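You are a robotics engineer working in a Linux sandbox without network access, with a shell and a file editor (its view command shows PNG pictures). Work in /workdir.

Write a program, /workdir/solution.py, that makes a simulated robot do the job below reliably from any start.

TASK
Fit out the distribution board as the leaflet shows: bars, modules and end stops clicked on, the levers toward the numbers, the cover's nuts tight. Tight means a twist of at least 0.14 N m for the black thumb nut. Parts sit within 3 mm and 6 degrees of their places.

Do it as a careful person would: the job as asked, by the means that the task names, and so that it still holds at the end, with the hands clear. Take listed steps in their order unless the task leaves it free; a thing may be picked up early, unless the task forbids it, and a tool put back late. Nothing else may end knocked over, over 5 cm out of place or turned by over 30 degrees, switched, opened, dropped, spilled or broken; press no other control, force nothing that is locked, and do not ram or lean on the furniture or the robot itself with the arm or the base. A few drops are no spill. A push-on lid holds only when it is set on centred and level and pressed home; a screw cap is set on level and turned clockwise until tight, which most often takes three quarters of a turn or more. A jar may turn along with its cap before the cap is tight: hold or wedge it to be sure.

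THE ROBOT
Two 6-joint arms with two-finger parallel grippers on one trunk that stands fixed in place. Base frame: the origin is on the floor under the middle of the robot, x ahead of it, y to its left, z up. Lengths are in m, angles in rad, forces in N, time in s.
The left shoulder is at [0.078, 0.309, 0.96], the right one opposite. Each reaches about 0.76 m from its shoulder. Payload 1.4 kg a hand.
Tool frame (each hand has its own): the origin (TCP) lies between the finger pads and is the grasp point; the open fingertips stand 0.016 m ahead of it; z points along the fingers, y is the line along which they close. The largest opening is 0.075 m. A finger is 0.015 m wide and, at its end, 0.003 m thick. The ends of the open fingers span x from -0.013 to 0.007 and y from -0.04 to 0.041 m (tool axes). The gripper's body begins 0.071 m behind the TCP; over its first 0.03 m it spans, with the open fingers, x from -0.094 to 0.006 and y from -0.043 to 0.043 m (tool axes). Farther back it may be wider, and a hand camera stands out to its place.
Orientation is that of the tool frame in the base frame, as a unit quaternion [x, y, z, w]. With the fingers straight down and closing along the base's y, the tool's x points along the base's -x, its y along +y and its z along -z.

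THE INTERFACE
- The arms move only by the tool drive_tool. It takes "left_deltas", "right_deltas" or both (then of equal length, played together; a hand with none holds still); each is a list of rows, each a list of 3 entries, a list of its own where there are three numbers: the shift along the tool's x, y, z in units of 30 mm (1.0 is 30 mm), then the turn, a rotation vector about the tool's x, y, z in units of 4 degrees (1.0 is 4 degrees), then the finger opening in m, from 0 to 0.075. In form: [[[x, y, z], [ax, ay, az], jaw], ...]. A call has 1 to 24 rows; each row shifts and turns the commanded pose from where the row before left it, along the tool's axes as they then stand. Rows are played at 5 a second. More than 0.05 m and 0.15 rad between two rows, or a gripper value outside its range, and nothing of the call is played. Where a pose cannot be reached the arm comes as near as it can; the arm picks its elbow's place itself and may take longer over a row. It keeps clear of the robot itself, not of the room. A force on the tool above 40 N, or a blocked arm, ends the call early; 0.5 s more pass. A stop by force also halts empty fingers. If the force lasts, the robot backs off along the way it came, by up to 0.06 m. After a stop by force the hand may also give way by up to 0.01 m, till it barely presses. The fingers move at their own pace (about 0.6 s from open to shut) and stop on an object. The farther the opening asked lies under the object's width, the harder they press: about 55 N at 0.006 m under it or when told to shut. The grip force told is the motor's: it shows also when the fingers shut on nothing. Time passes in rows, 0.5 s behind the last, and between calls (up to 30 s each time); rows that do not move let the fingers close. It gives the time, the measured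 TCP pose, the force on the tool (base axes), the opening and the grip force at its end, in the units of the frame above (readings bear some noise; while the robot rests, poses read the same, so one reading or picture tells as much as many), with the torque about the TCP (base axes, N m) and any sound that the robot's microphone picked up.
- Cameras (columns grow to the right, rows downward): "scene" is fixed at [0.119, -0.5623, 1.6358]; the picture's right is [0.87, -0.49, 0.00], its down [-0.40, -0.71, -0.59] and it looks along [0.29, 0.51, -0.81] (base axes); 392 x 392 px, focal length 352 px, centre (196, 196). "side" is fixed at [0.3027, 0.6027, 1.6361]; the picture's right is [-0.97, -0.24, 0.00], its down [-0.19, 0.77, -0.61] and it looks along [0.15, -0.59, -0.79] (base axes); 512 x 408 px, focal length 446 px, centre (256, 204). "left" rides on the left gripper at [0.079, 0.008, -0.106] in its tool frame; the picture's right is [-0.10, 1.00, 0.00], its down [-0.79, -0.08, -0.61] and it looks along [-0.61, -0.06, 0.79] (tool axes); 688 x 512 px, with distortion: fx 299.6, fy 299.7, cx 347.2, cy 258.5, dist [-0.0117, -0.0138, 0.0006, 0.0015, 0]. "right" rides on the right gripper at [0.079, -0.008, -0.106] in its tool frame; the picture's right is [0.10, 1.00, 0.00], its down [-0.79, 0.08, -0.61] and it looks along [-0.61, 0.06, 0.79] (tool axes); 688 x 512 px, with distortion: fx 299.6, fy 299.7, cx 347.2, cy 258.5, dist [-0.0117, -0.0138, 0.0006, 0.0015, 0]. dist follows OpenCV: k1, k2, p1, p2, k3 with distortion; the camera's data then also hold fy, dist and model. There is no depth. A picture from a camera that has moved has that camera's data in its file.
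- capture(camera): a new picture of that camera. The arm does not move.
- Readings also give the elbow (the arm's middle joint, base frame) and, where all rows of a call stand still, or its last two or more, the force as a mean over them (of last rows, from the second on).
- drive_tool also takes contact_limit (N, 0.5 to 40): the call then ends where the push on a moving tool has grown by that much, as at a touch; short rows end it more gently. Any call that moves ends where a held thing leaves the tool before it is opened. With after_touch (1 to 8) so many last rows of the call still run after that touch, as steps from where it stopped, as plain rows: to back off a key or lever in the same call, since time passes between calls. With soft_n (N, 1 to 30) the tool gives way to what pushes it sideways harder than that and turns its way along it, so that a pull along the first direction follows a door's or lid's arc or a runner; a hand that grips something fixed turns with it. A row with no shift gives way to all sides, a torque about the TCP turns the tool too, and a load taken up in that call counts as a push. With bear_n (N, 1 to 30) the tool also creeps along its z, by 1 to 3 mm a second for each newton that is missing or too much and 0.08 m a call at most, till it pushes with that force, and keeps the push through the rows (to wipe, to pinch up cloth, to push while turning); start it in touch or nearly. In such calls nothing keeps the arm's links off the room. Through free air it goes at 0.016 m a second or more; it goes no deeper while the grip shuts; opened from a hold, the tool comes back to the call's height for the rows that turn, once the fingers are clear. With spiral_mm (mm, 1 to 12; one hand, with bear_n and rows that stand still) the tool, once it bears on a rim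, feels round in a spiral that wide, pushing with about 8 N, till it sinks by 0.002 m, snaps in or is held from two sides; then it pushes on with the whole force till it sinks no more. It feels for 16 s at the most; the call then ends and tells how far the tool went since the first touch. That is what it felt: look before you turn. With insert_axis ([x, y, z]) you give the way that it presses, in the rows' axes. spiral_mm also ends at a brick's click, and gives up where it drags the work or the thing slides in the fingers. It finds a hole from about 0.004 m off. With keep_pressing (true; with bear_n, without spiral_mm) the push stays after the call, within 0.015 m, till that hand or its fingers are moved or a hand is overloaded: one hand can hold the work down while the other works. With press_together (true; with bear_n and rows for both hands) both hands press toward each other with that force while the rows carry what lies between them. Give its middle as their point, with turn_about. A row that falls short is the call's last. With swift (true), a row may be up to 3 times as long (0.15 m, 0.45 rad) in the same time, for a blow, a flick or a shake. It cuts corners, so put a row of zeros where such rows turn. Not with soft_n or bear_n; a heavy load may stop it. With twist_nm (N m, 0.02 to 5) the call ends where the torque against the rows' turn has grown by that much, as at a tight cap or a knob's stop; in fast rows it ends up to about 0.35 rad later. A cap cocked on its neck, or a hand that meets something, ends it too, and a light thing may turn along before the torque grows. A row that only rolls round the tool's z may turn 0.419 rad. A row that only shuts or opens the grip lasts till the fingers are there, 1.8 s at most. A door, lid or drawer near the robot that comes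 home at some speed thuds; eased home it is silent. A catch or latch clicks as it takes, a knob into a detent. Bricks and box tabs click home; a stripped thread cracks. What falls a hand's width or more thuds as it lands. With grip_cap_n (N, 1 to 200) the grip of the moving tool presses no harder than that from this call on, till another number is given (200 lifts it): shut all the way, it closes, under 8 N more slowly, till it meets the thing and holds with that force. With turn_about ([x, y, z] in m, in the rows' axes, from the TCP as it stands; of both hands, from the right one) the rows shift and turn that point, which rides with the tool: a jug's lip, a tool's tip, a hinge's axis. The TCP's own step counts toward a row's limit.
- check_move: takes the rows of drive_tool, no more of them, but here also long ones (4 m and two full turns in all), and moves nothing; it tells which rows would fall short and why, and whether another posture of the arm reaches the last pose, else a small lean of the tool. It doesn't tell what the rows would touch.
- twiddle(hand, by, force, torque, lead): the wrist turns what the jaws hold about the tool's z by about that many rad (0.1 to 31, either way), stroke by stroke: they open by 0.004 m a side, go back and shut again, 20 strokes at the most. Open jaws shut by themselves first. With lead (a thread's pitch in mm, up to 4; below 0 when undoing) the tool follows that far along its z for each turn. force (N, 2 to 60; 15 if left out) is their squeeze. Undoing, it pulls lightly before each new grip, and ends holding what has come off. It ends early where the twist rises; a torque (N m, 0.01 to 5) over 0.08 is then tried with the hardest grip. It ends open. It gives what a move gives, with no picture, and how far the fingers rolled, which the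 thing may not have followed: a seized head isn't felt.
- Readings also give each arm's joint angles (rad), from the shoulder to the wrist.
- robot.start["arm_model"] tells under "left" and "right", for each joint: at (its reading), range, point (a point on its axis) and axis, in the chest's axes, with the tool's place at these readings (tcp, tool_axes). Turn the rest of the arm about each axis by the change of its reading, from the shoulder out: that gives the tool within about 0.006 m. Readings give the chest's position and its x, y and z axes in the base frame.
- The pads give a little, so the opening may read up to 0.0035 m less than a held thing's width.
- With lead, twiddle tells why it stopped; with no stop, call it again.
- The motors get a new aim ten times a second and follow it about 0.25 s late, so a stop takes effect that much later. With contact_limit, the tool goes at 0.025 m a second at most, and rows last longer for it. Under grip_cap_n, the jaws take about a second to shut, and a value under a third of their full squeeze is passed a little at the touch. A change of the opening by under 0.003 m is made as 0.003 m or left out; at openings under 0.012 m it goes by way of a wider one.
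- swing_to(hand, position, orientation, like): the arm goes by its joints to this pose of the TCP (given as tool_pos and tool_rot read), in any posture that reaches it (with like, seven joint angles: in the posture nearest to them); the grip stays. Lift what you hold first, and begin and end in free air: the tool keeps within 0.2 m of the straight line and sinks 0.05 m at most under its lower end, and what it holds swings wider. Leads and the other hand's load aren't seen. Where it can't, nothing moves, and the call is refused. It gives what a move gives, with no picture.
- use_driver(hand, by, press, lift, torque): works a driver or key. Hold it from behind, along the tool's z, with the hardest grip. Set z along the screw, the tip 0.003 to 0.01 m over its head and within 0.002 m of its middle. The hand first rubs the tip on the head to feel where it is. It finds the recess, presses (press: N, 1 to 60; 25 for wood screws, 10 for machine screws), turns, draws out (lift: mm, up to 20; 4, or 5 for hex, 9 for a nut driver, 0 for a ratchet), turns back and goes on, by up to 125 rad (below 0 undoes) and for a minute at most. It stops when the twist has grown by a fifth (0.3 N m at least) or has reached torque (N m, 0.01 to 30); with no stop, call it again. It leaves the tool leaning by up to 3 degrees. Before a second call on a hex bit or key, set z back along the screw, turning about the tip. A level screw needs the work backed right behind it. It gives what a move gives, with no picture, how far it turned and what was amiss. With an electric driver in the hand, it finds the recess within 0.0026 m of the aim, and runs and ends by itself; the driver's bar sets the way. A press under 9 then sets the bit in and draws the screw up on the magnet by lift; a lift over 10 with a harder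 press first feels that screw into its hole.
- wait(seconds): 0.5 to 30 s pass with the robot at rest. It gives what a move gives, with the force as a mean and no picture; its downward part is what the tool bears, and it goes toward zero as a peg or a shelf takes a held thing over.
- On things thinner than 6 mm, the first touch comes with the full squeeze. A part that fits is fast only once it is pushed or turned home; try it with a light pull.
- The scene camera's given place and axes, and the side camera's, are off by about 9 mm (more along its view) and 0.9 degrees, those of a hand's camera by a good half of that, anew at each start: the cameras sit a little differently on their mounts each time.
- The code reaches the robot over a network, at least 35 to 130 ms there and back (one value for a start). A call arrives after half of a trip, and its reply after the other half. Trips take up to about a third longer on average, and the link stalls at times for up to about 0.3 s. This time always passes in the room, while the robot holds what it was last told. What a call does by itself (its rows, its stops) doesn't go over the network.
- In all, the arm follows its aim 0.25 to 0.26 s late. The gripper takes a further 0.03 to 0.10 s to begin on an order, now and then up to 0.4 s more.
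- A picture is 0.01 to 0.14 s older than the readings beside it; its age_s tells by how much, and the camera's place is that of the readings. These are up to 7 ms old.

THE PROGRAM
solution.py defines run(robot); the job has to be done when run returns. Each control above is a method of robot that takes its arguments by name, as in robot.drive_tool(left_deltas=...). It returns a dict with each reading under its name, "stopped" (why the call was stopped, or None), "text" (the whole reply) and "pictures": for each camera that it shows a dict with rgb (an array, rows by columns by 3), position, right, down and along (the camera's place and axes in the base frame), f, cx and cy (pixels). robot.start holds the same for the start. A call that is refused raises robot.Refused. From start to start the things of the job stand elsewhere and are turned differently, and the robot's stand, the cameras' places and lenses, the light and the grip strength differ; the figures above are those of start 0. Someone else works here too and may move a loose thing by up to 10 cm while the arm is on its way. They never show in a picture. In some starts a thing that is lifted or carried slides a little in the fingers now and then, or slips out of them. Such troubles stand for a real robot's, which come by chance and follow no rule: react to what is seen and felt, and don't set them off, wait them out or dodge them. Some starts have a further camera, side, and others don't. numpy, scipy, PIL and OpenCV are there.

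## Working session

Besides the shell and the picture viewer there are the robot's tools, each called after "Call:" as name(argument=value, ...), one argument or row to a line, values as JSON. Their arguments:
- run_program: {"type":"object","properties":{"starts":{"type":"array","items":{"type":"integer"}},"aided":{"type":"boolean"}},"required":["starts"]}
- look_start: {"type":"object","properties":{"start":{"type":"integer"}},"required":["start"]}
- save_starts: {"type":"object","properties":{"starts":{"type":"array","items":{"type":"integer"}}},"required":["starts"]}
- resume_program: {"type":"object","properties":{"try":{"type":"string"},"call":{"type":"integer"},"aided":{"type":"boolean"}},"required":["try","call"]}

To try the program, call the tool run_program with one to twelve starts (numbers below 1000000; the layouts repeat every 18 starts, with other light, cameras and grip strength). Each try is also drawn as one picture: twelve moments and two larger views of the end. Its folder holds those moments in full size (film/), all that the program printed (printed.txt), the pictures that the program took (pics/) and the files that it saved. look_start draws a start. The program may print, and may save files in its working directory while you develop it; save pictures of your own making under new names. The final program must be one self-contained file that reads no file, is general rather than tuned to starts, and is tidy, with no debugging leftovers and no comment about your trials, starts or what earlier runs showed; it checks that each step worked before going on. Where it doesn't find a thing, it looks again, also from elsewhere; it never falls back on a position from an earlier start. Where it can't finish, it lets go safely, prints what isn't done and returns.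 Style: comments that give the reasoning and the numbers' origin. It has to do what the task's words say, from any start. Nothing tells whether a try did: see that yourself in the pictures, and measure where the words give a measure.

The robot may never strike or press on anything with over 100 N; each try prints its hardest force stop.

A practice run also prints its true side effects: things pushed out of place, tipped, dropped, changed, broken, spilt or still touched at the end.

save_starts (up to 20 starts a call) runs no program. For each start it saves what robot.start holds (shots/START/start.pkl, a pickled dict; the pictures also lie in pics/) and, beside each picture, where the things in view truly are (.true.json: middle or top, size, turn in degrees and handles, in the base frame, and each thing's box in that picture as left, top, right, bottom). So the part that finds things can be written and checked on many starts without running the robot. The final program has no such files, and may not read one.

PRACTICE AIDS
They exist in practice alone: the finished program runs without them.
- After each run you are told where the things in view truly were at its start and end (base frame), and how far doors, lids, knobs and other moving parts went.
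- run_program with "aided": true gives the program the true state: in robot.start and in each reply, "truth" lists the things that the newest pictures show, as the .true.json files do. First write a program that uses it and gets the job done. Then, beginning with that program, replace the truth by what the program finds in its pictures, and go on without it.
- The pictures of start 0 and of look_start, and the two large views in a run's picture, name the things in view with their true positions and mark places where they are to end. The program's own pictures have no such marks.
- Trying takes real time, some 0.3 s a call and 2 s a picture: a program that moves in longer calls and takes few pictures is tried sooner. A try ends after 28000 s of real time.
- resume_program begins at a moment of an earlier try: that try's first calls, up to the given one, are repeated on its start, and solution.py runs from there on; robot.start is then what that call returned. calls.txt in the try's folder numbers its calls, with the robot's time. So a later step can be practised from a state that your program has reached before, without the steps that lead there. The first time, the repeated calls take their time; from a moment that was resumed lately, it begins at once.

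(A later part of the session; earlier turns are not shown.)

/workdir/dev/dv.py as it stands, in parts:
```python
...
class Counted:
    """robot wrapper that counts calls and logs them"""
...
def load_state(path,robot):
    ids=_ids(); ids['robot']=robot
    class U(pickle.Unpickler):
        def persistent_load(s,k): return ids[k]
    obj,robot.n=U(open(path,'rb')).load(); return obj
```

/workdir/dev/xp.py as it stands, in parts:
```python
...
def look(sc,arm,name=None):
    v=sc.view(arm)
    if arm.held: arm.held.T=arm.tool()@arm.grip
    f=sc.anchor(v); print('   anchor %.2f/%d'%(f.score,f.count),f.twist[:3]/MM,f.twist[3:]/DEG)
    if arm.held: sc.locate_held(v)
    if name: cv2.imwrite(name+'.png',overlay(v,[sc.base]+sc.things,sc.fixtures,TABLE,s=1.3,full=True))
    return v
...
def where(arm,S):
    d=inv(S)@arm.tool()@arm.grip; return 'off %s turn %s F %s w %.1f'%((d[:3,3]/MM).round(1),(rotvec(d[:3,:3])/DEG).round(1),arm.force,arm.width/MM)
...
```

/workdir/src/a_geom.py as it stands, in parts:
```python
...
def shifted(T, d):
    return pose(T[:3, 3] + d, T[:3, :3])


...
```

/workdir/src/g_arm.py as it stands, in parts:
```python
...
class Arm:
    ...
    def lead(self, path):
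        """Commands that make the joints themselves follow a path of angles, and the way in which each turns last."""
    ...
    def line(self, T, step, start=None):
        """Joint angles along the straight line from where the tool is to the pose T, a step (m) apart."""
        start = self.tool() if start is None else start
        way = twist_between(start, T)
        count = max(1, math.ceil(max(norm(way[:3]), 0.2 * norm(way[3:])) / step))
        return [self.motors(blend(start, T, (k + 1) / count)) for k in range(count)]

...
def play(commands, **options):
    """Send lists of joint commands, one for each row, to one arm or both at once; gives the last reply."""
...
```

```bash
cd /workdir && cat src/h_things.py src/i_scene.py
```

```text
# ---------------------------------------------------------------------------
# Kinds of things, and finding them on the table
# ---------------------------------------------------------------------------
HALF_TURN = pose(R=rz(math.pi))
UPRIGHT, ON_FLANK, ON_FACE = [np.eye(3)], [rx(90 * DEG), rx(-90 * DEG)], [ry(90 * DEG), ry(-90 * DEG)]


class Kind:
    """A shape, how many there are, the ways in which it comes to lie, and the turns that leave it the same."""

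    def __init__(self, name, count, shape, rests, same=()):
        self.name, self.count, self.shape = name, count, shape
        self.same = [np.eye(4)] + list(same)
        self.rests = [self.resting(R) for R in rests]

    def resting(self, R):
        """Its pose when it lies in this way on the plane z = 0, with its middle over the origin."""
        middle = R @ self.shape.middle
        return pose((-middle[0], -middle[1], -(self.shape.corners @ R[2]).min()), R)


BASE_KIND = Kind("base", 1, BASE, UPRIGHT)
KINDS = {kind.name: kind for kind in (
    [Kind("cover", 1, COVER, UPRIGHT, [HALF_TURN])]
    + [Kind(band + " breaker", BANDS[2:].count(band), make_module(18, band), UPRIGHT + ON_FLANK)
       for band in ("yellow", "blue", "red", "green")]
    + [Kind(band + " bar", 1, make_bar(band), UPRIGHT + ON_FACE[:1], [HALF_TURN]) for band in ("blue", "green")]
    + [Kind("main switch", 1, make_module(36, "red"), UPRIGHT + ON_FLANK),
       Kind("leakage breaker", 1, make_module(36, "black"), UPRIGHT + ON_FLANK),
       Kind("blank module", 1, make_module(18, None), UPRIGHT + ON_FLANK[:1], [HALF_TURN]),
       Kind("busbar", 1, BUSBAR, UPRIGHT + ON_FACE[:1], [HALF_TURN]),
       Kind("end stop", 2, STOP, UPRIGHT + ON_FLANK[:1], [HALF_TURN]),
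       Kind("cable entry", 2, ENTRY, UPRIGHT + ON_FACE[:1], [HALF_TURN]),
       Kind("thumb nut", 2, NUT, UPRIGHT)])}


class Thing(Body):
    def __init__(self, kind, T):
        super().__init__(kind.shape, T)
        self.kind = kind
        self.fitted = False
        self.flat = True  # it lies on the bare table, which tells its height and tilt


def footprint(body):
    return cv2.convexHull(apply(body.T, body.shape.corners)[:, :2].astype(np.float32))[:, 0]


def overlap(a, b):
    """The share of the smaller footprint that lies in the other."""
    a, b = footprint(a) / MM, footprint(b) / MM
    return cv2.intersectConvexConvex(a, b)[0] / min(cv2.contourArea(a), cv2.contourArea(b))


class TableMap:
    """The colours that some views show at each place and height over the table, on a grid in the frame T."""

    CELL = 2 * MM

    def __init__(self, views, T, low, high):
        self.views, self.T, self.low, self.layers = views, T, np.array(low), {}
        self.places = np.moveaxis(np.mgrid[low[0]:high[0]:self.CELL, low[1]:high[1]:self.CELL], 0, -1)
        self.free = [self.uncovered(view) for view in views]

    @staticmethod
    def uncovered(view):
        """A picture that is 1 where the hands do not block the view."""
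        coarse = np.mgrid[3:view.size[1]:8, 3:view.size[0]:8][::-1]
        owner = cast(view.hand, view.T[:3, 3], view.rays(coarse.reshape(2, -1).T), shifted(TABLE, -9 * Z))[3]
        free = cv2.erode((owner < 0).reshape(coarse.shape[1:]).astype(np.uint8), np.ones((3, 3), np.uint8))
        return cv2.resize(free, tuple(view.size.tolist()), interpolation=cv2.INTER_NEAREST)

    def layer(self, level):
        """The mean chance of each family at a height of so many cells. Wood counts if any view shows it."""
        if level not in self.layers:
            shape = self.places.shape[:2]
            # Every fourth cell is projected and the rest filled in between.
            P = apply(self.T, np.insert(self.places[::4, ::4] + 1.5 * self.CELL, 2, level * self.CELL, axis=2))
            total, weights = np.zeros((len(FAMILIES),) + shape, np.float32), np.full(shape, 1e-3, np.float32)
            for view, free in zip(self.views, self.free):
                ray = P - view.T[:3, 3]
                reach = np.linalg.norm(ray, axis=2)
                # Near and steep views are sharper and less often blocked.
                weight = (ray[..., 2] / reach) ** 2 * (0.3 / reach) * (ray @ view.T[:3, 2] > 0.5 * reach)
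                fine = cv2.resize(np.dstack([view.project(P), weight]).astype(np.float32), None, fx=4, fy=4)[:shape[0], :shape[1]]
                uv = np.ascontiguousarray(fine[..., :2])
                weight = fine[..., 2] * cv2.remap(free, uv, None, cv2.INTER_NEAREST)
                for k, chance in enumerate(colour_chances(view)):
                    seen = cv2.remap(chance, uv, None, cv2.INTER_LINEAR)
                    total[k] = np.maximum(total[k], seen * (weight > 0.05)) if k == WOOD else total[k] + seen * weight
                weights += weight
            total[1:] /= weights
            self.layers[level] = total.astype(np.uint8)
        return self.layers[level]

    def candidates(self, kind, rest, count, taken=(), angles=None):
        """The likeliest poses of a thing that lies in a given way: its top's colours, with wood all round."""
        body = Body(kind.shape, rest)
        corners = apply(rest, kind.shape.corners)
        half = corners.max(0)[:2]
        step = max(1.5 * MM, math.sqrt(4 * half[0] * half[1] / 400))
        xs, ys = (np.arange(-(h // step + 0.5), h // step + 1) * step for h in half + 5 * MM)
        xy = np.stack(np.meshgrid(xs, ys), -1).reshape(-1, 2)
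        eye = 20 * Z
        rays = np.column_stack([xy, np.zeros(len(xy))]) - eye
        rays /= np.linalg.norm(rays, axis=1, keepdims=True)
        dist, paint, _, owner = cast([body], eye, rays, np.eye(4))
        level = np.round((eye[2] + dist * rays[:, 2]) / self.CELL).astype(int)
        family = FAMILY[paint]
        gap = kind.shape.depth(apply(inv(rest), np.column_stack([xy, np.full(len(xy), corners[:, 2].mean())])))
        use = np.where(owner == 0, True, gap > 2.5 * MM)
        xy, level, family = xy[use], level[use], family[use]
        # Few heights, and at most 40 samples of a family, keep the search quick.
        for value in np.unique(level):
            if (level == value).sum() < 4:
                family[level == value] = -1
        rng = np.random.default_rng(0)
        groups = [rng.permutation(np.nonzero(family == f)[0]) for f in np.unique(family[family >= 0])]
        weights = np.array([len(group) ** 0.3 for group in groups])
        groups = [group[:40] for group in groups]

        # Only places near enough of its most telling colour, and outside the things found so far, are tried.
        key = max(set(family) - {WOOD, -1}, key=lambda f: (f > BLACK, (family == f).sum()))
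        mine = np.nonzero(family == key)[0]
        near = int(np.linalg.norm(xy[mine], axis=1).min() / self.CELL) + 3
        likely = cv2.blur(self.layer(int(np.median(level[mine])))[key], (3, 3)) > 60
        likely = cv2.dilate(likely.astype(np.uint8), np.ones((2 * near + 1,) * 2, np.uint8))
        likely[:25], likely[:, :25] = 0, 0  # the map begins beside the table
        for thing in taken:
            outline = footprint(Body(thing.shape, inv(self.T) @ thing.T))
            cv2.fillConvexPoly(likely, ((outline - self.low) / self.CELL).astype(np.int32)[:, ::-1], 0)
        stride = 1 if kind.shape.radius < 0.025 else 2 if kind.shape.radius < 0.1 else 3
        cells = np.argwhere(likely[::stride, ::stride]) * stride
        if angles is None:
            whole = 2 * math.pi / (len(kind.same) if rest[2, 2] > 0.9 else 1)
            angles = np.arange(0, whole, min(15 * DEG, 6 * MM / norm(half))) if kind.shape is not NUT else np.zeros(1)
        columns = likely.shape[1]
        flat, scores = cells @ (columns, 1), np.ones((len(angles), len(cells)), np.float32)
        for angle, score in zip(angles, scores):
            shifts = np.round(xy @ rz(angle)[:2, :2].T / self.CELL).astype(int) @ (columns, 1)
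            # A product over the families: each of them has to be there.
            for group, weight in zip(groups, weights / weights.sum()):
                total = sum(self.layer(level[i])[family[i]].take(flat + shifts[i], mode="clip").astype(np.uint16) for i in group)
                score *= (0.02 + total / (255 * len(group))) ** weight
        found = []
        for _ in range(count if len(cells) else 0):
            here = np.linalg.norm(cells - cells[scores.max(0).argmax()], axis=1) * self.CELL < max(0.02, half.min())
            local, best = scores[:, here], scores.max()
            # A nearly square thing may suit a place at several angles.
            for _ in range(3):
                a, k = np.unravel_index(local.argmax(), local.shape)
                if local[a, k] > max(0.25, 0.88 * best):
                    found.append((local[a, k], self.T @ pose((*self.places[tuple(cells[here][k])], 0), rz(angles[a])) @ rest))
                local[np.cos(angles - angles[a]) > 0.6] = 0
            scores[:, here] = 0
        return found


# ---------------------------------------------------------------------------
# What is known of the scene, and how pictures improve it
# ---------------------------------------------------------------------------
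def calibrate_camera(arm, shots):
    """Where the camera truly sits on the hand, from the outlines of the fingers at some openings."""
    along, pivot = arm.mount[:3, 2], arm.mount[:3, 3]
    doubt = spread(4.5, 0.4)
    doubt[:3, :3] += np.outer(along, along) * (6 * MM) ** 2
    backdrop, T = pose((0, 0, 0.6), DOWN), arm.mount
    for _ in range(2):
        T, covariance, scores = pose(T[:3, 3], arm.mount[:3, :3]), doubt, []
        for picture, jaw in shots:
            found = fit(View(picture, T), fingers_at(FINGERS, np.eye(4), jaw), [Body(PALMS[arm.side], np.eye(4))],
                        backdrop, pivot, covariance + spread(0.1, 0.01))
            T, covariance = inv(found.move) @ T, found.covariance
            scores.append(found.score)
    if np.median(scores) < 0.5:
        raise Trouble("the %s camera does not show its fingers clearly" % arm.name)
    arm.mount = T


def pose_doubt(thing, shift, turn):
    """The covariance of a loose thing's pose, from so many mm and degrees in the ways in which it is free."""
    return spread((shift, shift, 0.01), (0.01, 0.01, turn)) if thing.flat else spread(shift, 1.5 * turn)


class Scene:
    def __init__(self, calibration, arms):
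        self.calibration, self.arms = calibration, arms
        self.base = Thing(BASE_KIND, calibration.board())
        self.fixtures = []  # the busbar's stand and the leaflet
        self.table_low, self.table_high = np.array([-0.3, -0.6]), np.array([0.38, 0.6])  # in the board's frame
        self.things = []

    def view(self, arm, picture=None):
        """A new picture of a hand's camera."""
        view = View(picture or arm.picture(), None)
        view.arm, view.q, view.jaw = arm, arm.q, arm.width
        view.other_q, view.other_jaw = arm.other.q, arm.other.width
        self.place_camera(view)
        return view

    def place_camera(self, view):
        arm = view.arm
        tool, other = self.calibration.tool(arm.side, view.q), self.calibration.tool(-arm.side, view.other_q)
        view.T = tool @ arm.mount
        view.hand = (fingers_at(FINGER_MASKS, tool, view.jaw) + fingers_at(FINGER_MASKS, other, view.other_jaw)
                     + [Body(PALMS[arm.side], tool), Body(PALMS[-arm.side], other)])

    def board_parts(self):
        return [self.base] + [thing for thing in self.things if thing.fitted]

    def follow_board(self):
        move = self.calibration.board() @ inv(self.base.T)
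        for thing in self.board_parts():
            thing.T = move @ thing.T

    def anchor(self, view):
        """Learn the arm's errors and the board's place from the base and the parts fitted to it."""
        calibration, pivot = self.calibration, self.base.T[:3, 3]
        calibration.move_to(view.arm.side, view.q)
        self.place_camera(view)
        H = calibration.board_sensitivity(pivot) - calibration.sensitivity(view.arm.side, view.q, pivot)
        prior = H @ calibration.P @ H.T + spread(0.1, 0.02)
        found = fit(view, self.board_parts(), [t for t in self.things if not t.fitted], TABLE, pivot, prior, True)
        if found.score > 0.45 and found.count > 60:
            calibration.learn(H, prior, found.twist, found.covariance)
            self.follow_board()
            self.place_camera(view)
        return found

    def sight_base(self, view, guesses, doubt):
        """The best fit of the base from some guesses of its pose, as a sighting for the calibration; or None."""
        fits = [(fit(view, [Body(BASE, T)], [], TABLE, T[:3, 3], spread(20, 5), True, search=doubt), T) for T in guesses]
        fits = [(found.score, found, T) for found, T in fits if found.count > 120 and found.score > 0.52]
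        if fits:
            _, found, T = max(fits, key=lambda entry: entry[0])
            return view.arm.side, view.q, view.arm.mount @ inv(view.T) @ found.move @ T, found.covariance
        return None

    def calibrate(self, views):
        """Find the base in the survey's views, and from that the errors of both arms."""
        sightings = {}
        for view in views:
            self.place_camera(view)
            if any(seen.arm is view.arm for seen in sightings):
                # The slots in the rail repeat every 18 mm, so a fit can catch one slot off.
                guesses = [self.base.T @ pose((0, dy * MM, 0)) for dy in (0, 18, -18)]
            else:
                table = TableMap([view], TABLE, (0.25, -0.5), (0.8, 0.5))
                guesses = [T for _, T in table.candidates(BASE_KIND, BASE_KIND.rests[0], 4, angles=np.arange(-24, 25, 3) * DEG)]
            sighting = self.sight_base(view, guesses, spread((8, 8, 10), 1.5))
            if sighting:
                sightings[view] = sighting
                self.calibration.refit(sightings.values())
                self.follow_board()
        if len({view.arm for view in sightings}) < 2:
            raise Trouble("the base is not seen by both hands")
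        for view in views:
            self.place_camera(view)
        again = [self.sight_base(view, [self.base.T], spread(3, 0.5)) for view in views]
        self.calibration.refit([sighting for sighting in again if sighting])
        self.follow_board()
        self.calibration.fix_board()

    def others(self, thing):
        return [other for other in [self.base] + self.fixtures + self.things if other is not thing]

    def best_views(self, views, thing, count):
        """The views that show a thing largest and least hidden."""
        others, ranked = self.others(thing), []
        points = apply(thing.T, thing.shape.points[::max(1, len(thing.shape.points) // 25)])
        for view in views:
            rays = points - view.T[:3, 3]
            reach = np.linalg.norm(rays, axis=1)
            rays /= reach[:, None]
            shown = view.inside(view.project(points), 6) & (rays @ view.T[:3, 2] > 0.4)
            if shown.mean() > 0.5:
                shown &= cast(others + view.hand, view.T[:3, 3], rays, TABLE)[0] > reach - 3 * MM
                ranked.append((shown.mean() ** 2 / reach.mean(), view))
        return [view for worth, view in sorted(ranked, key=lambda entry: -entry[0])[:count] if worth > 0.4]

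    def try_pose(self, views, kind, T, flat=True):
        """Refine a guess in the best views. Gives the thing and a score: edges plus colours, 2 at the most."""
        thing = Thing(kind, T)
        thing.flat = flat
        views, others = self.best_views(views, thing, 3), self.others(None)
        doubt, scores = pose_doubt(thing, 4, min(8.0, 0.35 / kind.shape.radius)), [(0.0, 1e-3)]
        for view in views + views[:1] * (not flat):
            pivot = thing.middle()
            prior = doubt + spread(1.2, 0.3)
            found = fit(view, [thing], others, TABLE, pivot, prior)
            colours, shown = colour_match(view, Body(kind.shape, found.move @ thing.T), others)
            scores.append((found.score + colours, shown + 0.05))
            if found.score > 0.4:
                gain = doubt @ np.linalg.inv(prior)
                thing.T = twisted(thing.T, gain @ found.twist, pivot)
                doubt = doubt - gain @ (prior - found.covariance) @ gain.T + pose_doubt(thing, 0.5, 0.5)
        scores, weights = np.transpose(scores)
        return thing, float(scores @ weights / weights.sum())

    def try_propped(self, views, thing):
        """A thing that lies on the base or the stand is higher than on the table, and may lean: try some ways."""
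        long_axis = thing.T[:3, np.argmax(thing.shape.high - thing.shape.low)]
        tried = []
        for lean in (0, 25, -25):
            T = twisted(thing.T, np.concatenate([3 * MM * Z, long_axis * lean * DEG]), thing.middle())
            while clearance([Body(thing.shape, T)], [self.base] + self.fixtures[:1]) < -2 * MM:
                T = shifted(T, 2 * MM * Z)
            tried.append(self.try_pose(views, thing.kind, T, False))
        return max(tried, key=lambda entry: entry[1])

    def missing(self, kind):
        return kind.count - sum(thing.kind is kind for thing in self.things)

    def search(self, views, table, kinds, rests=slice(None), in_base=False):
        """Add the missing things of some kinds. Kinds that look alike compete for each place."""
        taken, tried = self.things + self.fixtures[1:] + [self.base] * (not in_base), []
        for kind in kinds:
            for rest in kind.rests[rests] if self.missing(kind) else ():
                guesses = table.candidates(kind, rest, self.missing(kind) + 2, taken)
                for score, T in guesses:
                    if score > 0.55 * guesses[0][0]:
                        tried.append(self.try_pose(views, kind, T))
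                        if clearance(tried[-1][:1], [self.base] + self.fixtures[:1]) < -1 * MM and in_base:
                            tried[-1] = self.try_propped(views, tried[-1][0])
                        if DEBUG: print(kind.name, int(round(rest[2,1]+2*rest[2,0])), '%.2f %.2f' % (score, tried[-1][1]), tried[-1][0].middle(), tried[-1][0].T[2,:3])
        for thing, score in sorted(tried, key=lambda entry: -entry[1]):
            if score > 0.9 and self.missing(thing.kind) and all(overlap(thing, other) < 0.3 for other in self.things):
                self.things.append(thing)
                thing.score = score

    def find_fixtures(self, views):
        """The table's edges, the leaflet behind the board, and the stand in front of it."""
        table = TableMap(views, self.base.T, self.table_low, self.table_high)
        wood = table.layer(0)[WOOD] > 128
        xs, ys = table.places[:, 0, 0], table.places[0, :, 1]
        rows, columns = xs[wood.mean(1) > 0.2], ys[wood.mean(0) > 0.15]
        self.table_low, self.table_high = np.array([rows[0], columns[0]]), np.array([rows[-1], columns[-1]])
        # The leaflet is 0.4 m wide and leans back by 20 degrees from a line 0.3 m behind the board's middle.
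        bare = np.convolve(wood[(xs > 0.31) & (xs < 0.34)].mean(0), np.ones(int(0.4 / table.CELL)), "same")
        y = ys[np.where(np.abs(ys) < 0.1, bare, np.inf).argmin()] / MM
        leaflet = Shape([Solid([(x, y + dy, z) for x, z in ((297, 0), (405, 310), (480, 0)) for dy in (-220, 220)], "unknown")], 8)
        stand = Body(REST, self.base.T @ pose((-0.135, 0, 0)))
        for view in self.best_views(views, stand, 2):
            found = fit(view, [stand], [self.base], TABLE, stand.middle(), spread((3, 3, 0.3), (0.1, 0.1, 2)))
            if found.score > 0.4:
                stand.T = found.move @ stand.T
        self.fixtures = [stand, Body(leaflet, self.base.T)]

    def find_things(self, views):
        """Look for all that is missing, first in the ways in which each thing usually lies."""
        table = TableMap(views, self.base.T, self.table_low - 0.06, self.table_high)
        breakers = [KINDS[band + " breaker"] for band in ("yellow", "blue", "red", "green")]
        self.search(views, table, [KINDS["cover"]])
        self.search(views, table, breakers, slice(1))
        self.search(views, table, [KINDS["busbar"]], in_base=True)
        for names in (("blue bar", "green bar"), ("main switch", "leakage breaker", "blank module"),
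                      ("end stop", "cable entry", "thumb nut")):
            self.search(views, table, [KINDS[name] for name in names])
        self.search(views, table, list(KINDS.values()), in_base=True)

    def locate(self, view, thing, shift=3.0, turn=4.0):
        """Measure a loose thing anew; it may be so many mm and degrees from where it is believed. Gives its score."""
        calibration, pivot, others = self.calibration, thing.middle(), self.others(thing)
        H = -calibration.sensitivity(view.arm.side, view.q, pivot)
        doubt = pose_doubt(thing, shift, turn)
        prior = H @ calibration.P @ H.T + doubt + spread(0.1, 0.05)
        found = fit(view, [thing], others, TABLE, pivot, prior)
        colours, shown = colour_match(view, Body(thing.shape, found.move @ thing.T), others)
        if found.score > 0.4 and found.score + colours > 0.9:
            calibration.learn(H, prior, found.twist, found.covariance)
            thing.T = twisted(thing.T, doubt @ np.linalg.solve(prior, found.twist), pivot)
            self.follow_board()
            self.place_camera(view)
        if DEBUG: print('   locate', thing.kind.name, 'edges %.2f/%d colours %.2f shown %.2f' % (found.score, found.count, colours, shown), found.twist[:3] / MM, found.twist[3:] / DEG)
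        return found.score + colours

    def locate_held(self, view, shift=2.0, turn=4.0):
        """Measure how the thing sits in the hand. The flat jaws leave it little freedom but to slide and swivel."""
        arm = view.arm
        thing, tool = arm.held, self.calibration.tool(arm.side, view.q)
        thing.T = tool @ arm.grip
        pivot, others = apply(tool, PAD), self.others(thing)
        axes = np.kron(np.eye(2), tool[:3, :3])
        prior = axes @ spread((shift, 0.5, shift), (0.35 * turn, turn, 0.35 * turn)) @ axes.T
        found = fit(view, [thing], others, TABLE, pivot, prior)
        colours, shown = colour_match(view, Body(thing.shape, found.move @ thing.T), others)
        if found.score > 0.4:
            thing.T = found.move @ thing.T
            arm.grip = inv(tool) @ thing.T
        if DEBUG: print('   held', thing.kind.name, 'edges %.2f/%d colours %.2f shown %.2f' % (found.score, found.count, colours, shown), found.twist[:3] @ tool[:3, :3] / MM, found.twist[3:] @ tool[:3, :3] / DEG, 'sd', np.sqrt(np.diag(found.covariance))[:3] / MM)
        return found.score + colours
```

```bash
cd /workdir && cat src/j_routes.py src/k_grasps.py dev/xp.py dev/dv.py dev/survey_prog.py dev/build.py
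```

```text
# ---------------------------------------------------------------------------
# Getting from one pose to another without touching anything
# ---------------------------------------------------------------------------
def height_of(bodies):
    """How far the lowest corner of some bodies is above the table."""
    return min((body.shape.corners @ body.T[2, :3]).min() + body.T[2, 3] for body in bodies) - TABLE_Z


def gap(bodies, obstacles, enough=0.03):
    return min(height_of(bodies), clearance(bodies, obstacles, enough))


def raised(arm, T, height):
    """The pose from which hand and load clear a height: straight up, and drawn in where the arm is too short."""
    T = shifted(T, max(0.0, height - height_of(arm.bodies(T))) * Z)
    inward = unit((shoulder(arm.side) - T[:3, 3]) * (1, 1, 0))
    for pull in (0, 0.005, 0.01, 0.02, 0.04, 0.07, -0.02, -0.05):
        if arm.calibration.motors(arm.side, shifted(T, pull * inward))[1] > 0.03:
            return shifted(T, pull * inward)
    raise Trouble("the %s arm cannot rise there" % arm.name)


def swing(arm, a, b):
    """Joint angles on the way from a to b, a row apart, beginning and ending gently."""
    stack = forward(arm.side, a + np.outer(np.linspace(0, 1, 9), b - a))
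    steps = np.array([twist_between(p, q) for p, q in zip(stack, stack[1:])])
    rows = 8 * max(np.linalg.norm(steps[:, :3], axis=1).max() / ROW_SHIFT, np.linalg.norm(steps[:, 3:], axis=1).max() / ROW_TURN)
    pace = np.concatenate([[0.5], np.ones(max(0, math.ceil(rows - 0.9))), [0.5]])
    return list(a + np.outer(np.cumsum(pace) / pace.sum(), b - a))


def route(arm, goal, obstacles, margin=0.012):
    """Joint angles for a way to the pose: directly if that is free, else up, across and down."""
    start, jaw = arm.tool(), max(arm.width, arm.jaw)
    ends = min(gap(arm.bodies(T, jaw), obstacles, margin) for T in (start, goal))

    def free(path, least):
        between = [q for a, b in zip(path, path[1:]) for q in ((a + b) / 2, b)]
        return all(gap(arm.bodies(arm.calibration.tool(arm.side, q), jaw), obstacles, margin) >= least for q in between)

    path = swing(arm, arm.q, arm.motors(goal))
    if free([arm.q] + path, margin if len(path) > 2 else min(margin, max(ends - 1 * MM, 2 * MM))):
        return path
    for height in (0.05, 0.1, 0.13, 0.17, 0.22):
        try:
            over_start, over_goal = raised(arm, start, height), raised(arm, goal, height)
            up, down = arm.line(over_start, 0.02), arm.line(goal, 0.02, over_goal)
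            across = swing(arm, up[-1], arm.motors(over_goal))
        except Trouble:
            continue
        if free(up[-1:] + across, margin) and free(up, min(margin, ends) - 2 * MM) and free(down, min(margin, ends) - 2 * MM):
            return up + across + down
    raise Trouble("no free way for the %s arm" % arm.name)


# ---------------------------------------------------------------------------
# Ways to hold each kind of thing
# ---------------------------------------------------------------------------
def grips_of(kind):
    """Pairs of faces to grip: the axis across them, their distance, and where the pads may go, with a cost (mm)."""
    half = kind.shape.high[1] / MM
    if kind.shape.high[2] > 0.065:  # a module: by its nose, by a shoulder, or by its flanks
        offsets = (-3, 0, 3) if half < 10 else (-9, 0, 9)
        return [(X, 45, [((0, y, 58), abs(y) * 0.01) for y in offsets]),
                (Z, 46, [((x, y, 23), 0.3) for x in (-32, 32) for y in offsets[::2]]),
                (Y, 2 * half, [((x, 0, z), 0.2) for x, z in ((0, 55), (-28, 33), (28, 33))])]
    if kind.shape is STOP:
        return [(X, 48, [((0, y, z), abs(y) * 0.03) for y in (-3, 0, 3) for z in (22, 30)]),
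                (Z, 35, [((0, y, 22.5), 0.3) for y in (-3, 3)]), (Y, 10, [((x, 0, 28), 0.1) for x in (-12, 0, 12)])]
    if kind.shape is ENTRY:
        return [(X, 14, [((0, y, 14), abs(y) * 0.02) for y in (-7, 0, 7)]), (Y, 32, [((0, 0, 14), 0.3)]), (Z, 22, [((0, 0, 11), 0.3)])]
    if kind.shape is NUT:
        return [(rz(a * DEG) @ X, 22, [((0, 0, 10), 0.0)]) for a in range(0, 180, 15)]
    if kind.shape is BUSBAR:
        return [(X, 6, [((0, y, 18), abs(y) * 0.01) for y in (-40, 0, 40)]),
                (Z, 20.4, [((x, y, 10.2), 0.1) for x in (-5, 5) for y in (-37, 0, 37)])]
    if kind.shape is COVER:
        return [(X, 6.2, [((x, y, 53), abs(y) * 0.02) for x in (-56.3, 56.3) for y in (-20, 0, 20)])]
    return [(X, 12, [((0, y, 11), abs(y) * 0.01) for y in (-30, -15, 0, 15, 30)]),
            (Z, 21, [((x, y, 10.5), 0.1) for x in (-3, 3) for y in (-30, 0, 30)])]


class Grasps:
    """All grasps of a kind, as poses of the tool in the thing's frame: the hand swivels about the jaws' axis."""

    known = {}

    def __init__(self, kind):
        found, thing = [], [Body(kind.shape, np.eye(4))]
        for axis, width, places in grips_of(kind):
            first = -Z if abs(axis[2]) < 0.5 else -Y
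            for angle in np.arange(-170, 181, 10) * DEG:
                along = rot(axis * angle) @ first
                for place, cost in places if along[2] < 0.5 else ():
                    for y in (axis, -axis):
                        T = pose(np.array(place) * MM, frame(y, along)) @ pose(-PAD)
                        if clearance(hand_at(1, T, (width + 5) * MM), thing, 3 * MM) > 2 * MM:
                            found.append((T, width * MM, cost))
        self.T, self.width, self.cost = map(np.array, zip(*found))

    @classmethod
    def of(cls, kind):
        key = tuple(kind.shape.high[:2]) + (kind.shape.high[2] > 0.065,)
        if key not in cls.known:
            cls.known[key] = cls(kind)
        return cls.known[key]
"""helpers for experiments"""
def costs(arm,kind,T):
    g=Grasps.of(kind); tools=T@g.T
    room=np.minimum(arm.calibration.rough_motors(arm.side,tools)[1],arm.calibration.rough_motors(arm.side,tools+np.outer([0,0,.04,0],[0,0,0,1]))[1])
    return np.where(room>0.08,g.cost+0.3*np.arccos(-tools[:,2,2].clip(-1,1))**2+0.5*np.maximum(0,.4-room),np.inf)
def choose(sc,arm,thing,seats,ok=None,extra=()):
    g=Grasps.of(thing.kind); best=[]
    for S in seats:
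        c=costs(arm,thing.kind,thing.T)+costs(arm,thing.kind,S)
        best+=[(c[i],i,S) for i in np.nonzero(np.isfinite(c))[0] if ok is None or ok(S@g.T[i],g.T[i])]
    for c,i,S in sorted(best,key=lambda e:e[0]):
        a=gap(hand_at(arm.side,thing.T@g.T[i],g.width[i]+12*MM),sc.others(thing)); b=gap(hand_at(arm.side,S@g.T[i],g.width[i]-2*MM),sc.others(thing)+list(extra))
        if a>2.5*MM and b>1.5*MM: print('grasp',i,'cost %.2f'%c,'gaps',a,b,'at',apply(g.T[i],PAD)/MM,'z',(S@g.T[i])[:3,2],'x',(S@g.T[i])[:3,0]); return g.T[i],g.width[i],S
    raise Trouble('no grasp')
def travel(sc,arm,T):
    obstacles=sc.others(arm.held)+arm.other.bodies()
    r=arm.follow(route(arm,T,obstacles)); return r
def look(sc,arm,name=None):
    v=sc.view(arm)
    if arm.held: arm.held.T=arm.tool()@arm.grip
    f=sc.anchor(v); print('   anchor %.2f/%d'%(f.score,f.count),f.twist[:3]/MM,f.twist[3:]/DEG)
    if arm.held: sc.locate_held(v)
    if name: cv2.imwrite(name+'.png',overlay(v,[sc.base]+sc.things,sc.fixtures,TABLE,s=1.3,full=True))
    return v
def pick(sc,arm,thing,G,w,lift=0.04):
    arm.jaw=min(WIDE_OPEN,w+14*MM)
    top=(apply(thing.T,thing.shape.corners)[:,2].max()-TABLE_Z)
    for k in range(2):
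        T=thing.T@G; up=max(0.02,top+0.012-height_of(hand_at(arm.side,T,arm.jaw)))
        if k==0: travel(sc,arm,shifted(T,up*Z))
        else: arm.settle(shifted(T,up*Z),1.5*MM,PAD,1)
        v=look(sc,arm); sc.locate(v,thing)
    T=thing.T@G; arm.follow(arm.line(T,6*MM),slow=True); arm.settle(T,0.8*MM,PAD,3)
    r=arm.set_jaw(max(0,w-10*MM)); print('closed',arm.width,r[arm.name+'_grip_force'],(apply(arm.tool(),PAD)-apply(T,PAD))/MM)
    arm.held=thing; arm.grip=inv(arm.tool())@thing.T
    arm.follow(arm.line(shifted(T,lift*Z),8*MM)); print('lifted',arm.width)
def where(arm,S):
    d=inv(S)@arm.tool()@arm.grip; return 'off %s turn %s F %s w %.1f'%((d[:3,3]/MM).round(1),(rotvec(d[:3,:3])/DEG).round(1),arm.force,arm.width/MM)
def get(sc,name,near=None):
    c=[t for t in sc.things if t.kind.name==name]
    return min(c,key=lambda t:norm(t.middle()[:2]-near)) if near is not None else c[0]
"""development helpers"""
import sys,pickle,glob,os,time
for _f in sorted(glob.glob('/workdir/src/[a-y]_*.py')): exec(compile(open(_f).read(),_f,'exec'))
DEBUG=False
np.set_printoptions(precision=3,suppress=True,linewidth=170)
def cam_pose(p): 
    U,_,V=np.linalg.svd(np.column_stack([p['right'],p['down'],p['along']])); return pose(p['position'],U@V)
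def grid(ims,n):
    ims=list(ims); h=max(i.shape[0] for i in ims); w=max(i.shape[1] for i in ims)
    ims=[cv2.copyMakeBorder(i,0,h-i.shape[0],0,w-i.shape[1],0) for i in ims]
    while len(ims)%n: ims.append(np.zeros_like(ims[0]))
    return np.vstack([np.hstack(ims[i:i+n]) for i in range(0,len(ims),n)])
def overlay(view,bodies,others,table,size=None,s=2,label='',pad=25,gamma=1.0,full=False):
    es=[Edges(view,[b],[o for o in list(bodies)+list(others) if o is not b],table,limit=3000) for b in bodies]
    uv=np.vstack([view.project(e.P) for e in es])
    x0=y0=0; x1,y1=view.size
    if len(uv) and not full:
        x0,y0=np.maximum(uv.min(0)-pad,0).astype(int); x1,y1=np.minimum(uv.max(0)+pad,view.size).astype(int)
    if size: s=min(size[0]/(x1-x0),size[1]/(y1-y0))
    im=np.ascontiguousarray(view.rgb[y0:y1,x0:x1,::-1])
    if gamma!=1: im=(255*(im/255.)**gamma).astype('u1')
    im=cv2.resize(im,None,fx=s,fy=s,interpolation=cv2.INTER_CUBIC)
    for e in es:
        if not len(e): continue
        uv,n,_=e.in_picture(view,e.P)
        for u,m in zip(uv,n):
            c=(u-[x0,y0]+0.5)*s-0.5; t=np.array([-m[1],m[0]])*2
            cv2.line(im,tuple(np.round((c-t)*16).astype(int)),tuple(np.round((c+t)*16).astype(int)),(255,0,255),1,cv2.LINE_AA,4)
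    im=np.ascontiguousarray(im[::-1,::-1]); cv2.putText(im,label,(3,14),0,0.5,(0,255,255),1); return im
def rectify(view,T,xr,yr,z,res,grid_mm=10):
    """picture on plane z of frame T; X up, Y left (mm)"""
    xs=np.arange(xr[1],xr[0],-res); ys=np.arange(yr[1],yr[0],-res)
    P=np.stack(np.broadcast_arrays(xs[:,None],ys[None,:],float(z)),-1)*MM
    uv=view.project(apply(T,P)).astype('f4'); im=cv2.remap(np.ascontiguousarray(view.rgb[...,::-1]),uv[...,0],uv[...,1],cv2.INTER_CUBIC)
    if grid_mm:
      for x in range(int(np.ceil(xr[0]/grid_mm))*grid_mm,int(xr[1]),grid_mm):
        cv2.putText(im,str(x),(0,int((xr[1]-x)/res)+4),0,0.35,(0,255,255))
        for y in range(int(np.ceil(yr[0]/grid_mm))*grid_mm,int(yr[1]),grid_mm): cv2.circle(im,(int(round((yr[1]-y)/res)),int(round((xr[1]-x)/res))),1,(255,0,255),-1)
      for y in range(int(np.ceil(yr[0]/grid_mm))*grid_mm,int(yr[1]),grid_mm): cv2.putText(im,str(y),(int((yr[1]-y)/res)-8,10),0,0.35,(0,255,255))
    return im
def refit_planes(shape,items,table,fixed=(),iters=4,sig=1.5,verbose=True,ps=0.01):
    """items: (view, T, others). Free offsets of all planes, with per-view poses. Prints changes."""
    nP=len(shape.planes); d=np.zeros(nP); tw=np.zeros((len(items),6))
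    E=[Edges(v,[Body(shape,T)],o,(table if table is not None else T),limit=3000) for v,T,o in items]
    for it in range(iters):
        span=[4,3,2.5,2,2,2][it]; N=nP+6*len(items); rows=[];res=[];ws=[]
        for k,((v,T,o),e) in enumerate(zip(items,E)):
            src=shape.source[e.index]; i1=shape.first[src[:,0]]+src[:,1]; i2=shape.first[src[:,0]]+src[:,2]
            A=np.stack([shape.planes[i1,:3],shape.planes[i2,:3]],1).astype(float); Ai=T[:3,:3]@np.linalg.pinv(A)
            P=e.P+Ai[:,:,0]*d[i1,None]+Ai[:,:,1]*d[i2,None]; P=apply(twisted(np.eye(4),tw[k],T[:3,3]),P)
            off,found,gain=e.measure(v,P,span); J=np.zeros((len(P),N)); r=np.arange(len(P))
            J[r,i1]=np.einsum('ij,ij->i',Ai[:,:,0],e.side)*gain; J[r,i2]=np.einsum('ij,ij->i',Ai[:,:,1],e.side)*gain
            J[:,nP+6*k:nP+6*k+6]=np.hstack([e.side,np.cross(P-T[:3,3],e.side)])*gain[:,None]
            rows.append(J); res.append(off); ws.append(found**2*e.weight*4)
        J=np.vstack(rows); r=np.concatenate(res); w0=np.concatenate(ws)
        pr=np.r_[np.full(nP,1/(sig*MM)**2),np.tile([1/ps**2]*3+[1/.03**2]*3,len(items))]
        for k,s in enumerate(shape.solids):
            sl=slice(shape.first[k],shape.first[k]+len(s.planes))
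            if s.print_only: pr[sl][np.abs(s.planes[:,2])>.9]=1e10
        for k,n in fixed:
            s=shape.solids[k]; pr[shape.first[k]:shape.first[k]+len(s.planes)][np.abs(s.planes[:,:3]@n)>.9]=1e11
        x=np.r_[d,tw.ravel()]; st=np.zeros(N)
        for _ in range(4):
            w=w0/(1+((r-J@st)/(0.35*span))**2)**2; H=J.T@(J*w[:,None])+np.diag(pr); st=np.linalg.solve(H,J.T@(w*r)-pr*x)
        x+=st; d=x[:nP]; tw=x[nP:].reshape(-1,6)
    sd=np.sqrt(np.diag(np.linalg.inv(H)))[:nP]; names=list(COLOURS)
    for k,s in enumerate(shape.solids):
        if s.smooth and len(s.planes)>8:
            sl=slice(shape.first[k],shape.first[k]+len(s.planes)); n=s.planes[:,:3]; m=np.abs(n[:,2])<.5
            W=1/sd[sl][m]; c=np.linalg.lstsq(np.c_[n[m,:2],np.ones(m.sum())]*W[:,None],d[sl][m]*W,rcond=None)[0]
            top=np.argmax(n[:,2]); print(k,names[s.paint],'rod centre',np.round((s.corners.mean(0)[:2]+c[:2])*1e3,1),'dr %.1f'%(c[2]*1e3),'top %.1f'%((s.corners[:,2].max()+d[sl][top])*1e3)); continue
        out=[]
        for ax in range(3):
            for sg in(-1,1):
                j=np.argmax(s.planes[:,ax]*sg); g=shape.first[k]+j
                out.append(('%6.1f'%(sg*(-s.planes[j,3]+d[g])*1e3))+('?' if sd[g]>0.6*MM else ' '))
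        print('%2d %-8s'%(k,names[s.paint]),'x',out[0],out[1],'y',out[2],out[3],'z',out[4],out[5])
    return [twisted(T,t) for (v,T,o),t in zip(items,tw)]
def logged(fn):
    import traceback
    def run(robot):
        sys.stdout=open('log.txt','w',buffering=1); t0=time.time()
        try: fn(robot)
        except Exception: traceback.print_exc(file=sys.stdout); sys.__stdout__.write('EXC\n')
        print('wall %.0f cpu %.0f'%(time.time()-t0,time.process_time()))
    return run
def make_arms(robot):
    cal=Calibration(); L,R=Arm(robot,'left',cal),Arm(robot,'right',cal); L.other,R.other=R,L; return cal,L,R
class Counted:
    """robot wrapper that counts calls and logs them"""
    def __init__(s,robot,n=0): s.__dict__.update(robot=robot,n=n,verbose=False,t=0)
    def __getattr__(s,k):
        v=getattr(s.robot,k)
        if not callable(v) or k=='Refused': return v
        def f(**kw):
            s.n+=1; r=v(**kw); s.t=r.get('time_s',s.t)
            extra={x:r[x] for x in r if not x.startswith(('left_','right_','chest')) and x not in('time_s','text','pictures','stopped','truth')}
            if extra or r.get('stopped'): print('   [call %d %s]'%(s.n,k),r.get('stopped'),extra)
            return r
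        return f
def _ids():
    d={'kind:'+k:v for k,v in KINDS.items()}; d.update({'shape:'+k:v.shape for k,v in KINDS.items()}); d.update(basekind=BASE_KIND,base=BASE,rest=REST); return d
def save_state(name,obj,robot):
    ids={id(v):k for k,v in _ids().items()}; ids[id(robot)]='robot'
    class P(pickle.Pickler):
        def persistent_id(s,o): return ids.get(id(o))
    P(open(name+'.state','wb')).dump((obj,robot.n)); print('STATE',name,'at call',robot.n,'t',robot.t)
def load_state(path,robot):
    ids=_ids(); ids['robot']=robot
    class U(pickle.Unpickler):
        def persistent_load(s,k): return ids[k]
    obj,robot.n=U(open(path,'rb')).load(); return obj
import sys; sys.path.insert(0,'/workdir/dev'); import build; lib=build.load(); globals().update({k:v for k,v in vars(lib).items() if not k.startswith('__')})
SURVEY=[[0.06,0.34,1.5,1.37,1.42,0.03],[0.18,0.58,1.33,1.1,2.0,-1.75],[0.55,0.41,1.66,0.84,2.26,-1.88],[0.38,0.45,1.45,1.25,1.6,0.6],[0.08,0.72,1.19,1.26,0.9,1.82],[-0.31,0.68,1.44,0.73,0.97,1.93]]
@logged
def run(robot):
    robot=Counted(robot); cal,L,R=make_arms(robot); sc=Scene(cal,(L,R)); views=[]
    for k,q in enumerate(SURVEY):
        q=np.array(q); play({L:[q,q],R:[q,q]})
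        if k==0:
            shots={L:[],R:[]}
            for w in (0.04,0.012,None):
                for a in (L,R): shots[a].append((a.picture(),a.width)); a.jaw=w or a.jaw
                if w: play({L:[q]*3,R:[q]*3})
            for a in (L,R): calibrate_camera(a,shots[a])
        views+=[sc.view(a) for a in (L,R)]
    views=[views[2*k+j] for k in (0,3,4,2,5,1) for j in(0,1)]
    sc.calibrate(views)
    for v in views: sc.anchor(v)
    sc.find_fixtures(views); sc.find_things(views)
    q=np.array([-0.5,0.1,1.68,1.35,1.58,-0.3]); play({L:[q,q],R:[q,q]})
    for t in sc.things: print(t.kind.name,t.middle(),t.score)
    save_state('survey',sc,robot)
"""concatenate src into dev/lib.py (with dev helpers) and import it"""
import glob,sys,os,importlib.util
def source(): return ''.join(open(f).read() for f in sorted(glob.glob('/workdir/src/[a-y]_*.py')))
def load():
    import types
    m=types.ModuleType('lib'); sys.modules['lib']=m
    for f in ('dv','xp'): exec(compile(open('/workdir/dev/%s.py'%f).read(),'/workdir/dev/%s.py'%f,'exec'),m.__dict__)
    return m
```

View /workdir/runs/014_start0/down.png

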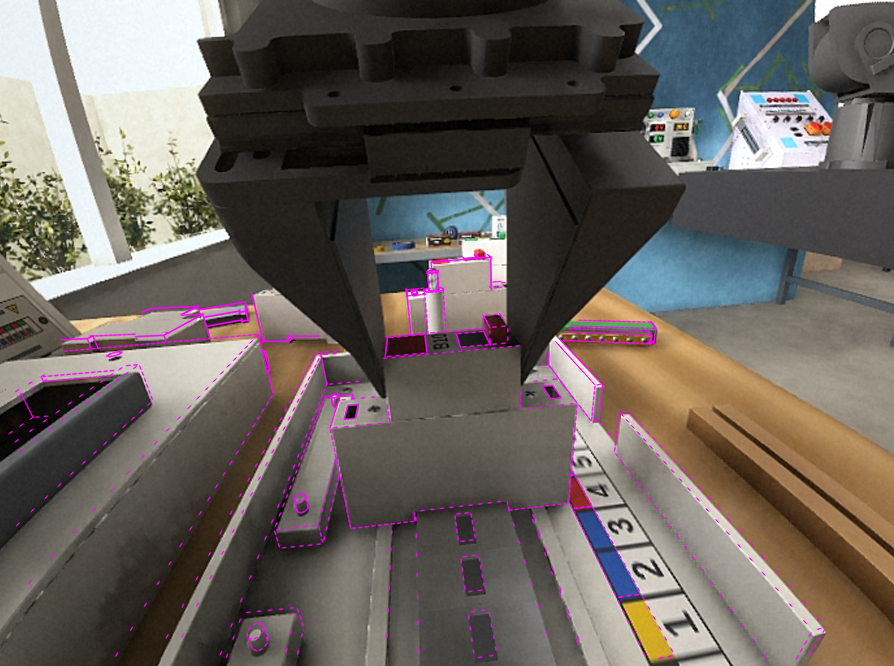

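View /workdir/start0/pics/000_scene.png

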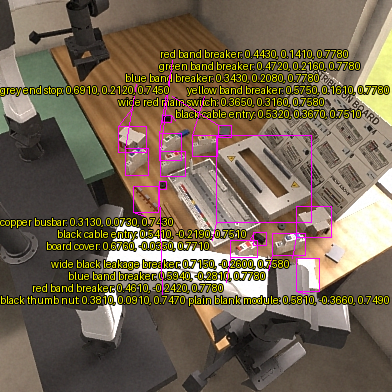

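```bash
cd /workdir && cat dev/head.txt > solution.py && cat >> solution.py <<'EOF'
@logged
def run(robot):
    lib.DEBUG=True
    robot=Counted(robot); sc,S=load_state('/workdir/runs/014_start0/hover.state',robot); L,R=sc.arms; a=L
    T=shifted(S,0.007*Z)@inv(a.grip)
    path=a.line(shifted(T,-0.09*Z),6*MM); cmds,way=a.lead(path); data=[]
    for k,c in enumerate(cmds):
        r=play({a:[c,c,c]}); print(k,where(a,S),a.torque,(a.command-a.q)*1e3)
        data.append((a.q.copy(),a.command.copy(),a.force.copy(),a.torque.copy()))
        if k in(0,len(cmds)-1) or 'click' in r['text']: print(r['text'])
        if r['stopped']: break
    for c in cmds[::-2][1:]:
        r=play({a:[c,c,c]}); print('up',where(a,S),a.torque,(a.command-a.q)*1e3)
        data.append((a.q.copy(),a.command.copy(),a.force.copy(),a.torque.copy()))
    pickle.dump(data,open('data.pkl','wb'))
    look(sc,a,'down'); print(where(a,S))
EOF
```

```text
(no output)
```

Call:
resume_program(
  try="014_start0",
  call=59,
)

```text
start 0: the program ran to its end; ended at 123 s after 23 calls; force stops 0; side effects: board breaker5 is still touched; picture: runs/015_start0/film.png
truly, at the start (base frame, m): black cable entry middle [0.532, 0.367, 0.751], turned 145.0 degrees; black cable entry middle [0.541, -0.219, 0.751], turned 108.0 degrees; copper busbar middle [0.313, 0.073, 0.743], turned 101.0 degrees; board cover middle [0.676, -0.035, 0.771], turned -90.0 degrees; wide red main switch middle [0.365, 0.316, 0.758], turned -139.0 degrees; wide black leakage breaker middle [0.715, -0.26, 0.758], turned -85.0 degrees; yellow band breaker middle [0.575, 0.161, 0.778], turned -102.0 degrees; blue band breaker middle [0.343, 0.208, 0.778], turned -68.0 degrees; blue band breaker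 middle [0.594, -0.281, 0.778], turned -103.0 degrees; red band breaker middle [0.461, -0.242, 0.778], turned -87.0 degrees; green band breaker middle [0.472, 0.216, 0.778], turned -72.0 degrees; red band breaker middle [0.443, 0.141, 0.778], turned -90.0 degrees; green band breaker middle [0.424, -0.332, 0.778], turned -103.0 degrees; plain blank module middle [0.581, -0.366, 0.749], turned 35.0 degrees; grey end stop middle [0.691, 0.212, 0.745], turned -42.0 degrees; black thumb nut middle [0.381, 0.091, 0.747], turned 96.0 degrees
truly, at the end (base frame, m): black cable entry middle [0.541, -0.219, 0.751], turned 108.0 degrees; copper busbar middle [0.313, 0.073, 0.743], turned 101.0 degrees; board cover middle [0.676, -0.035, 0.771], turned -90.0 degrees; wide red main switch middle [0.365, 0.316, 0.758], turned -139.0 degrees; wide black leakage breaker middle [0.715, -0.26, 0.758], turned -85.0 degrees; yellow band breaker middle [0.575, 0.161, 0.778], turned -102.0 degrees; blue band breaker middle [0.343, 0.208, 0.778], turned -68.0 degrees; blue band breaker middle [0.594, -0.281, 0.778], turned -103.0 degrees; red band breaker middle [0.461, -0.242, 0.778], turned -87.0 degrees; green band breaker middle [0.472, 0.216, 0.778], turned -72.0 degrees; red band breaker middle [0.485, -0.067, 0.785], turned -89.0 degrees; green band breaker middle [0.424, -0.332, 0.778], turned -103.0 degrees; plain blank module middle [0.581, -0.366, 0.749], turned 35.0 degrees; grey end stop middle [0.691, 0.212, 0.745], turned -42.0 degrees; black thumb nut middle [0.381, 0.091, 0.747], turned 96.0 degrees; grey end stop middle [0.705, -0.36, 0.745], turned -69.0 degrees
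```

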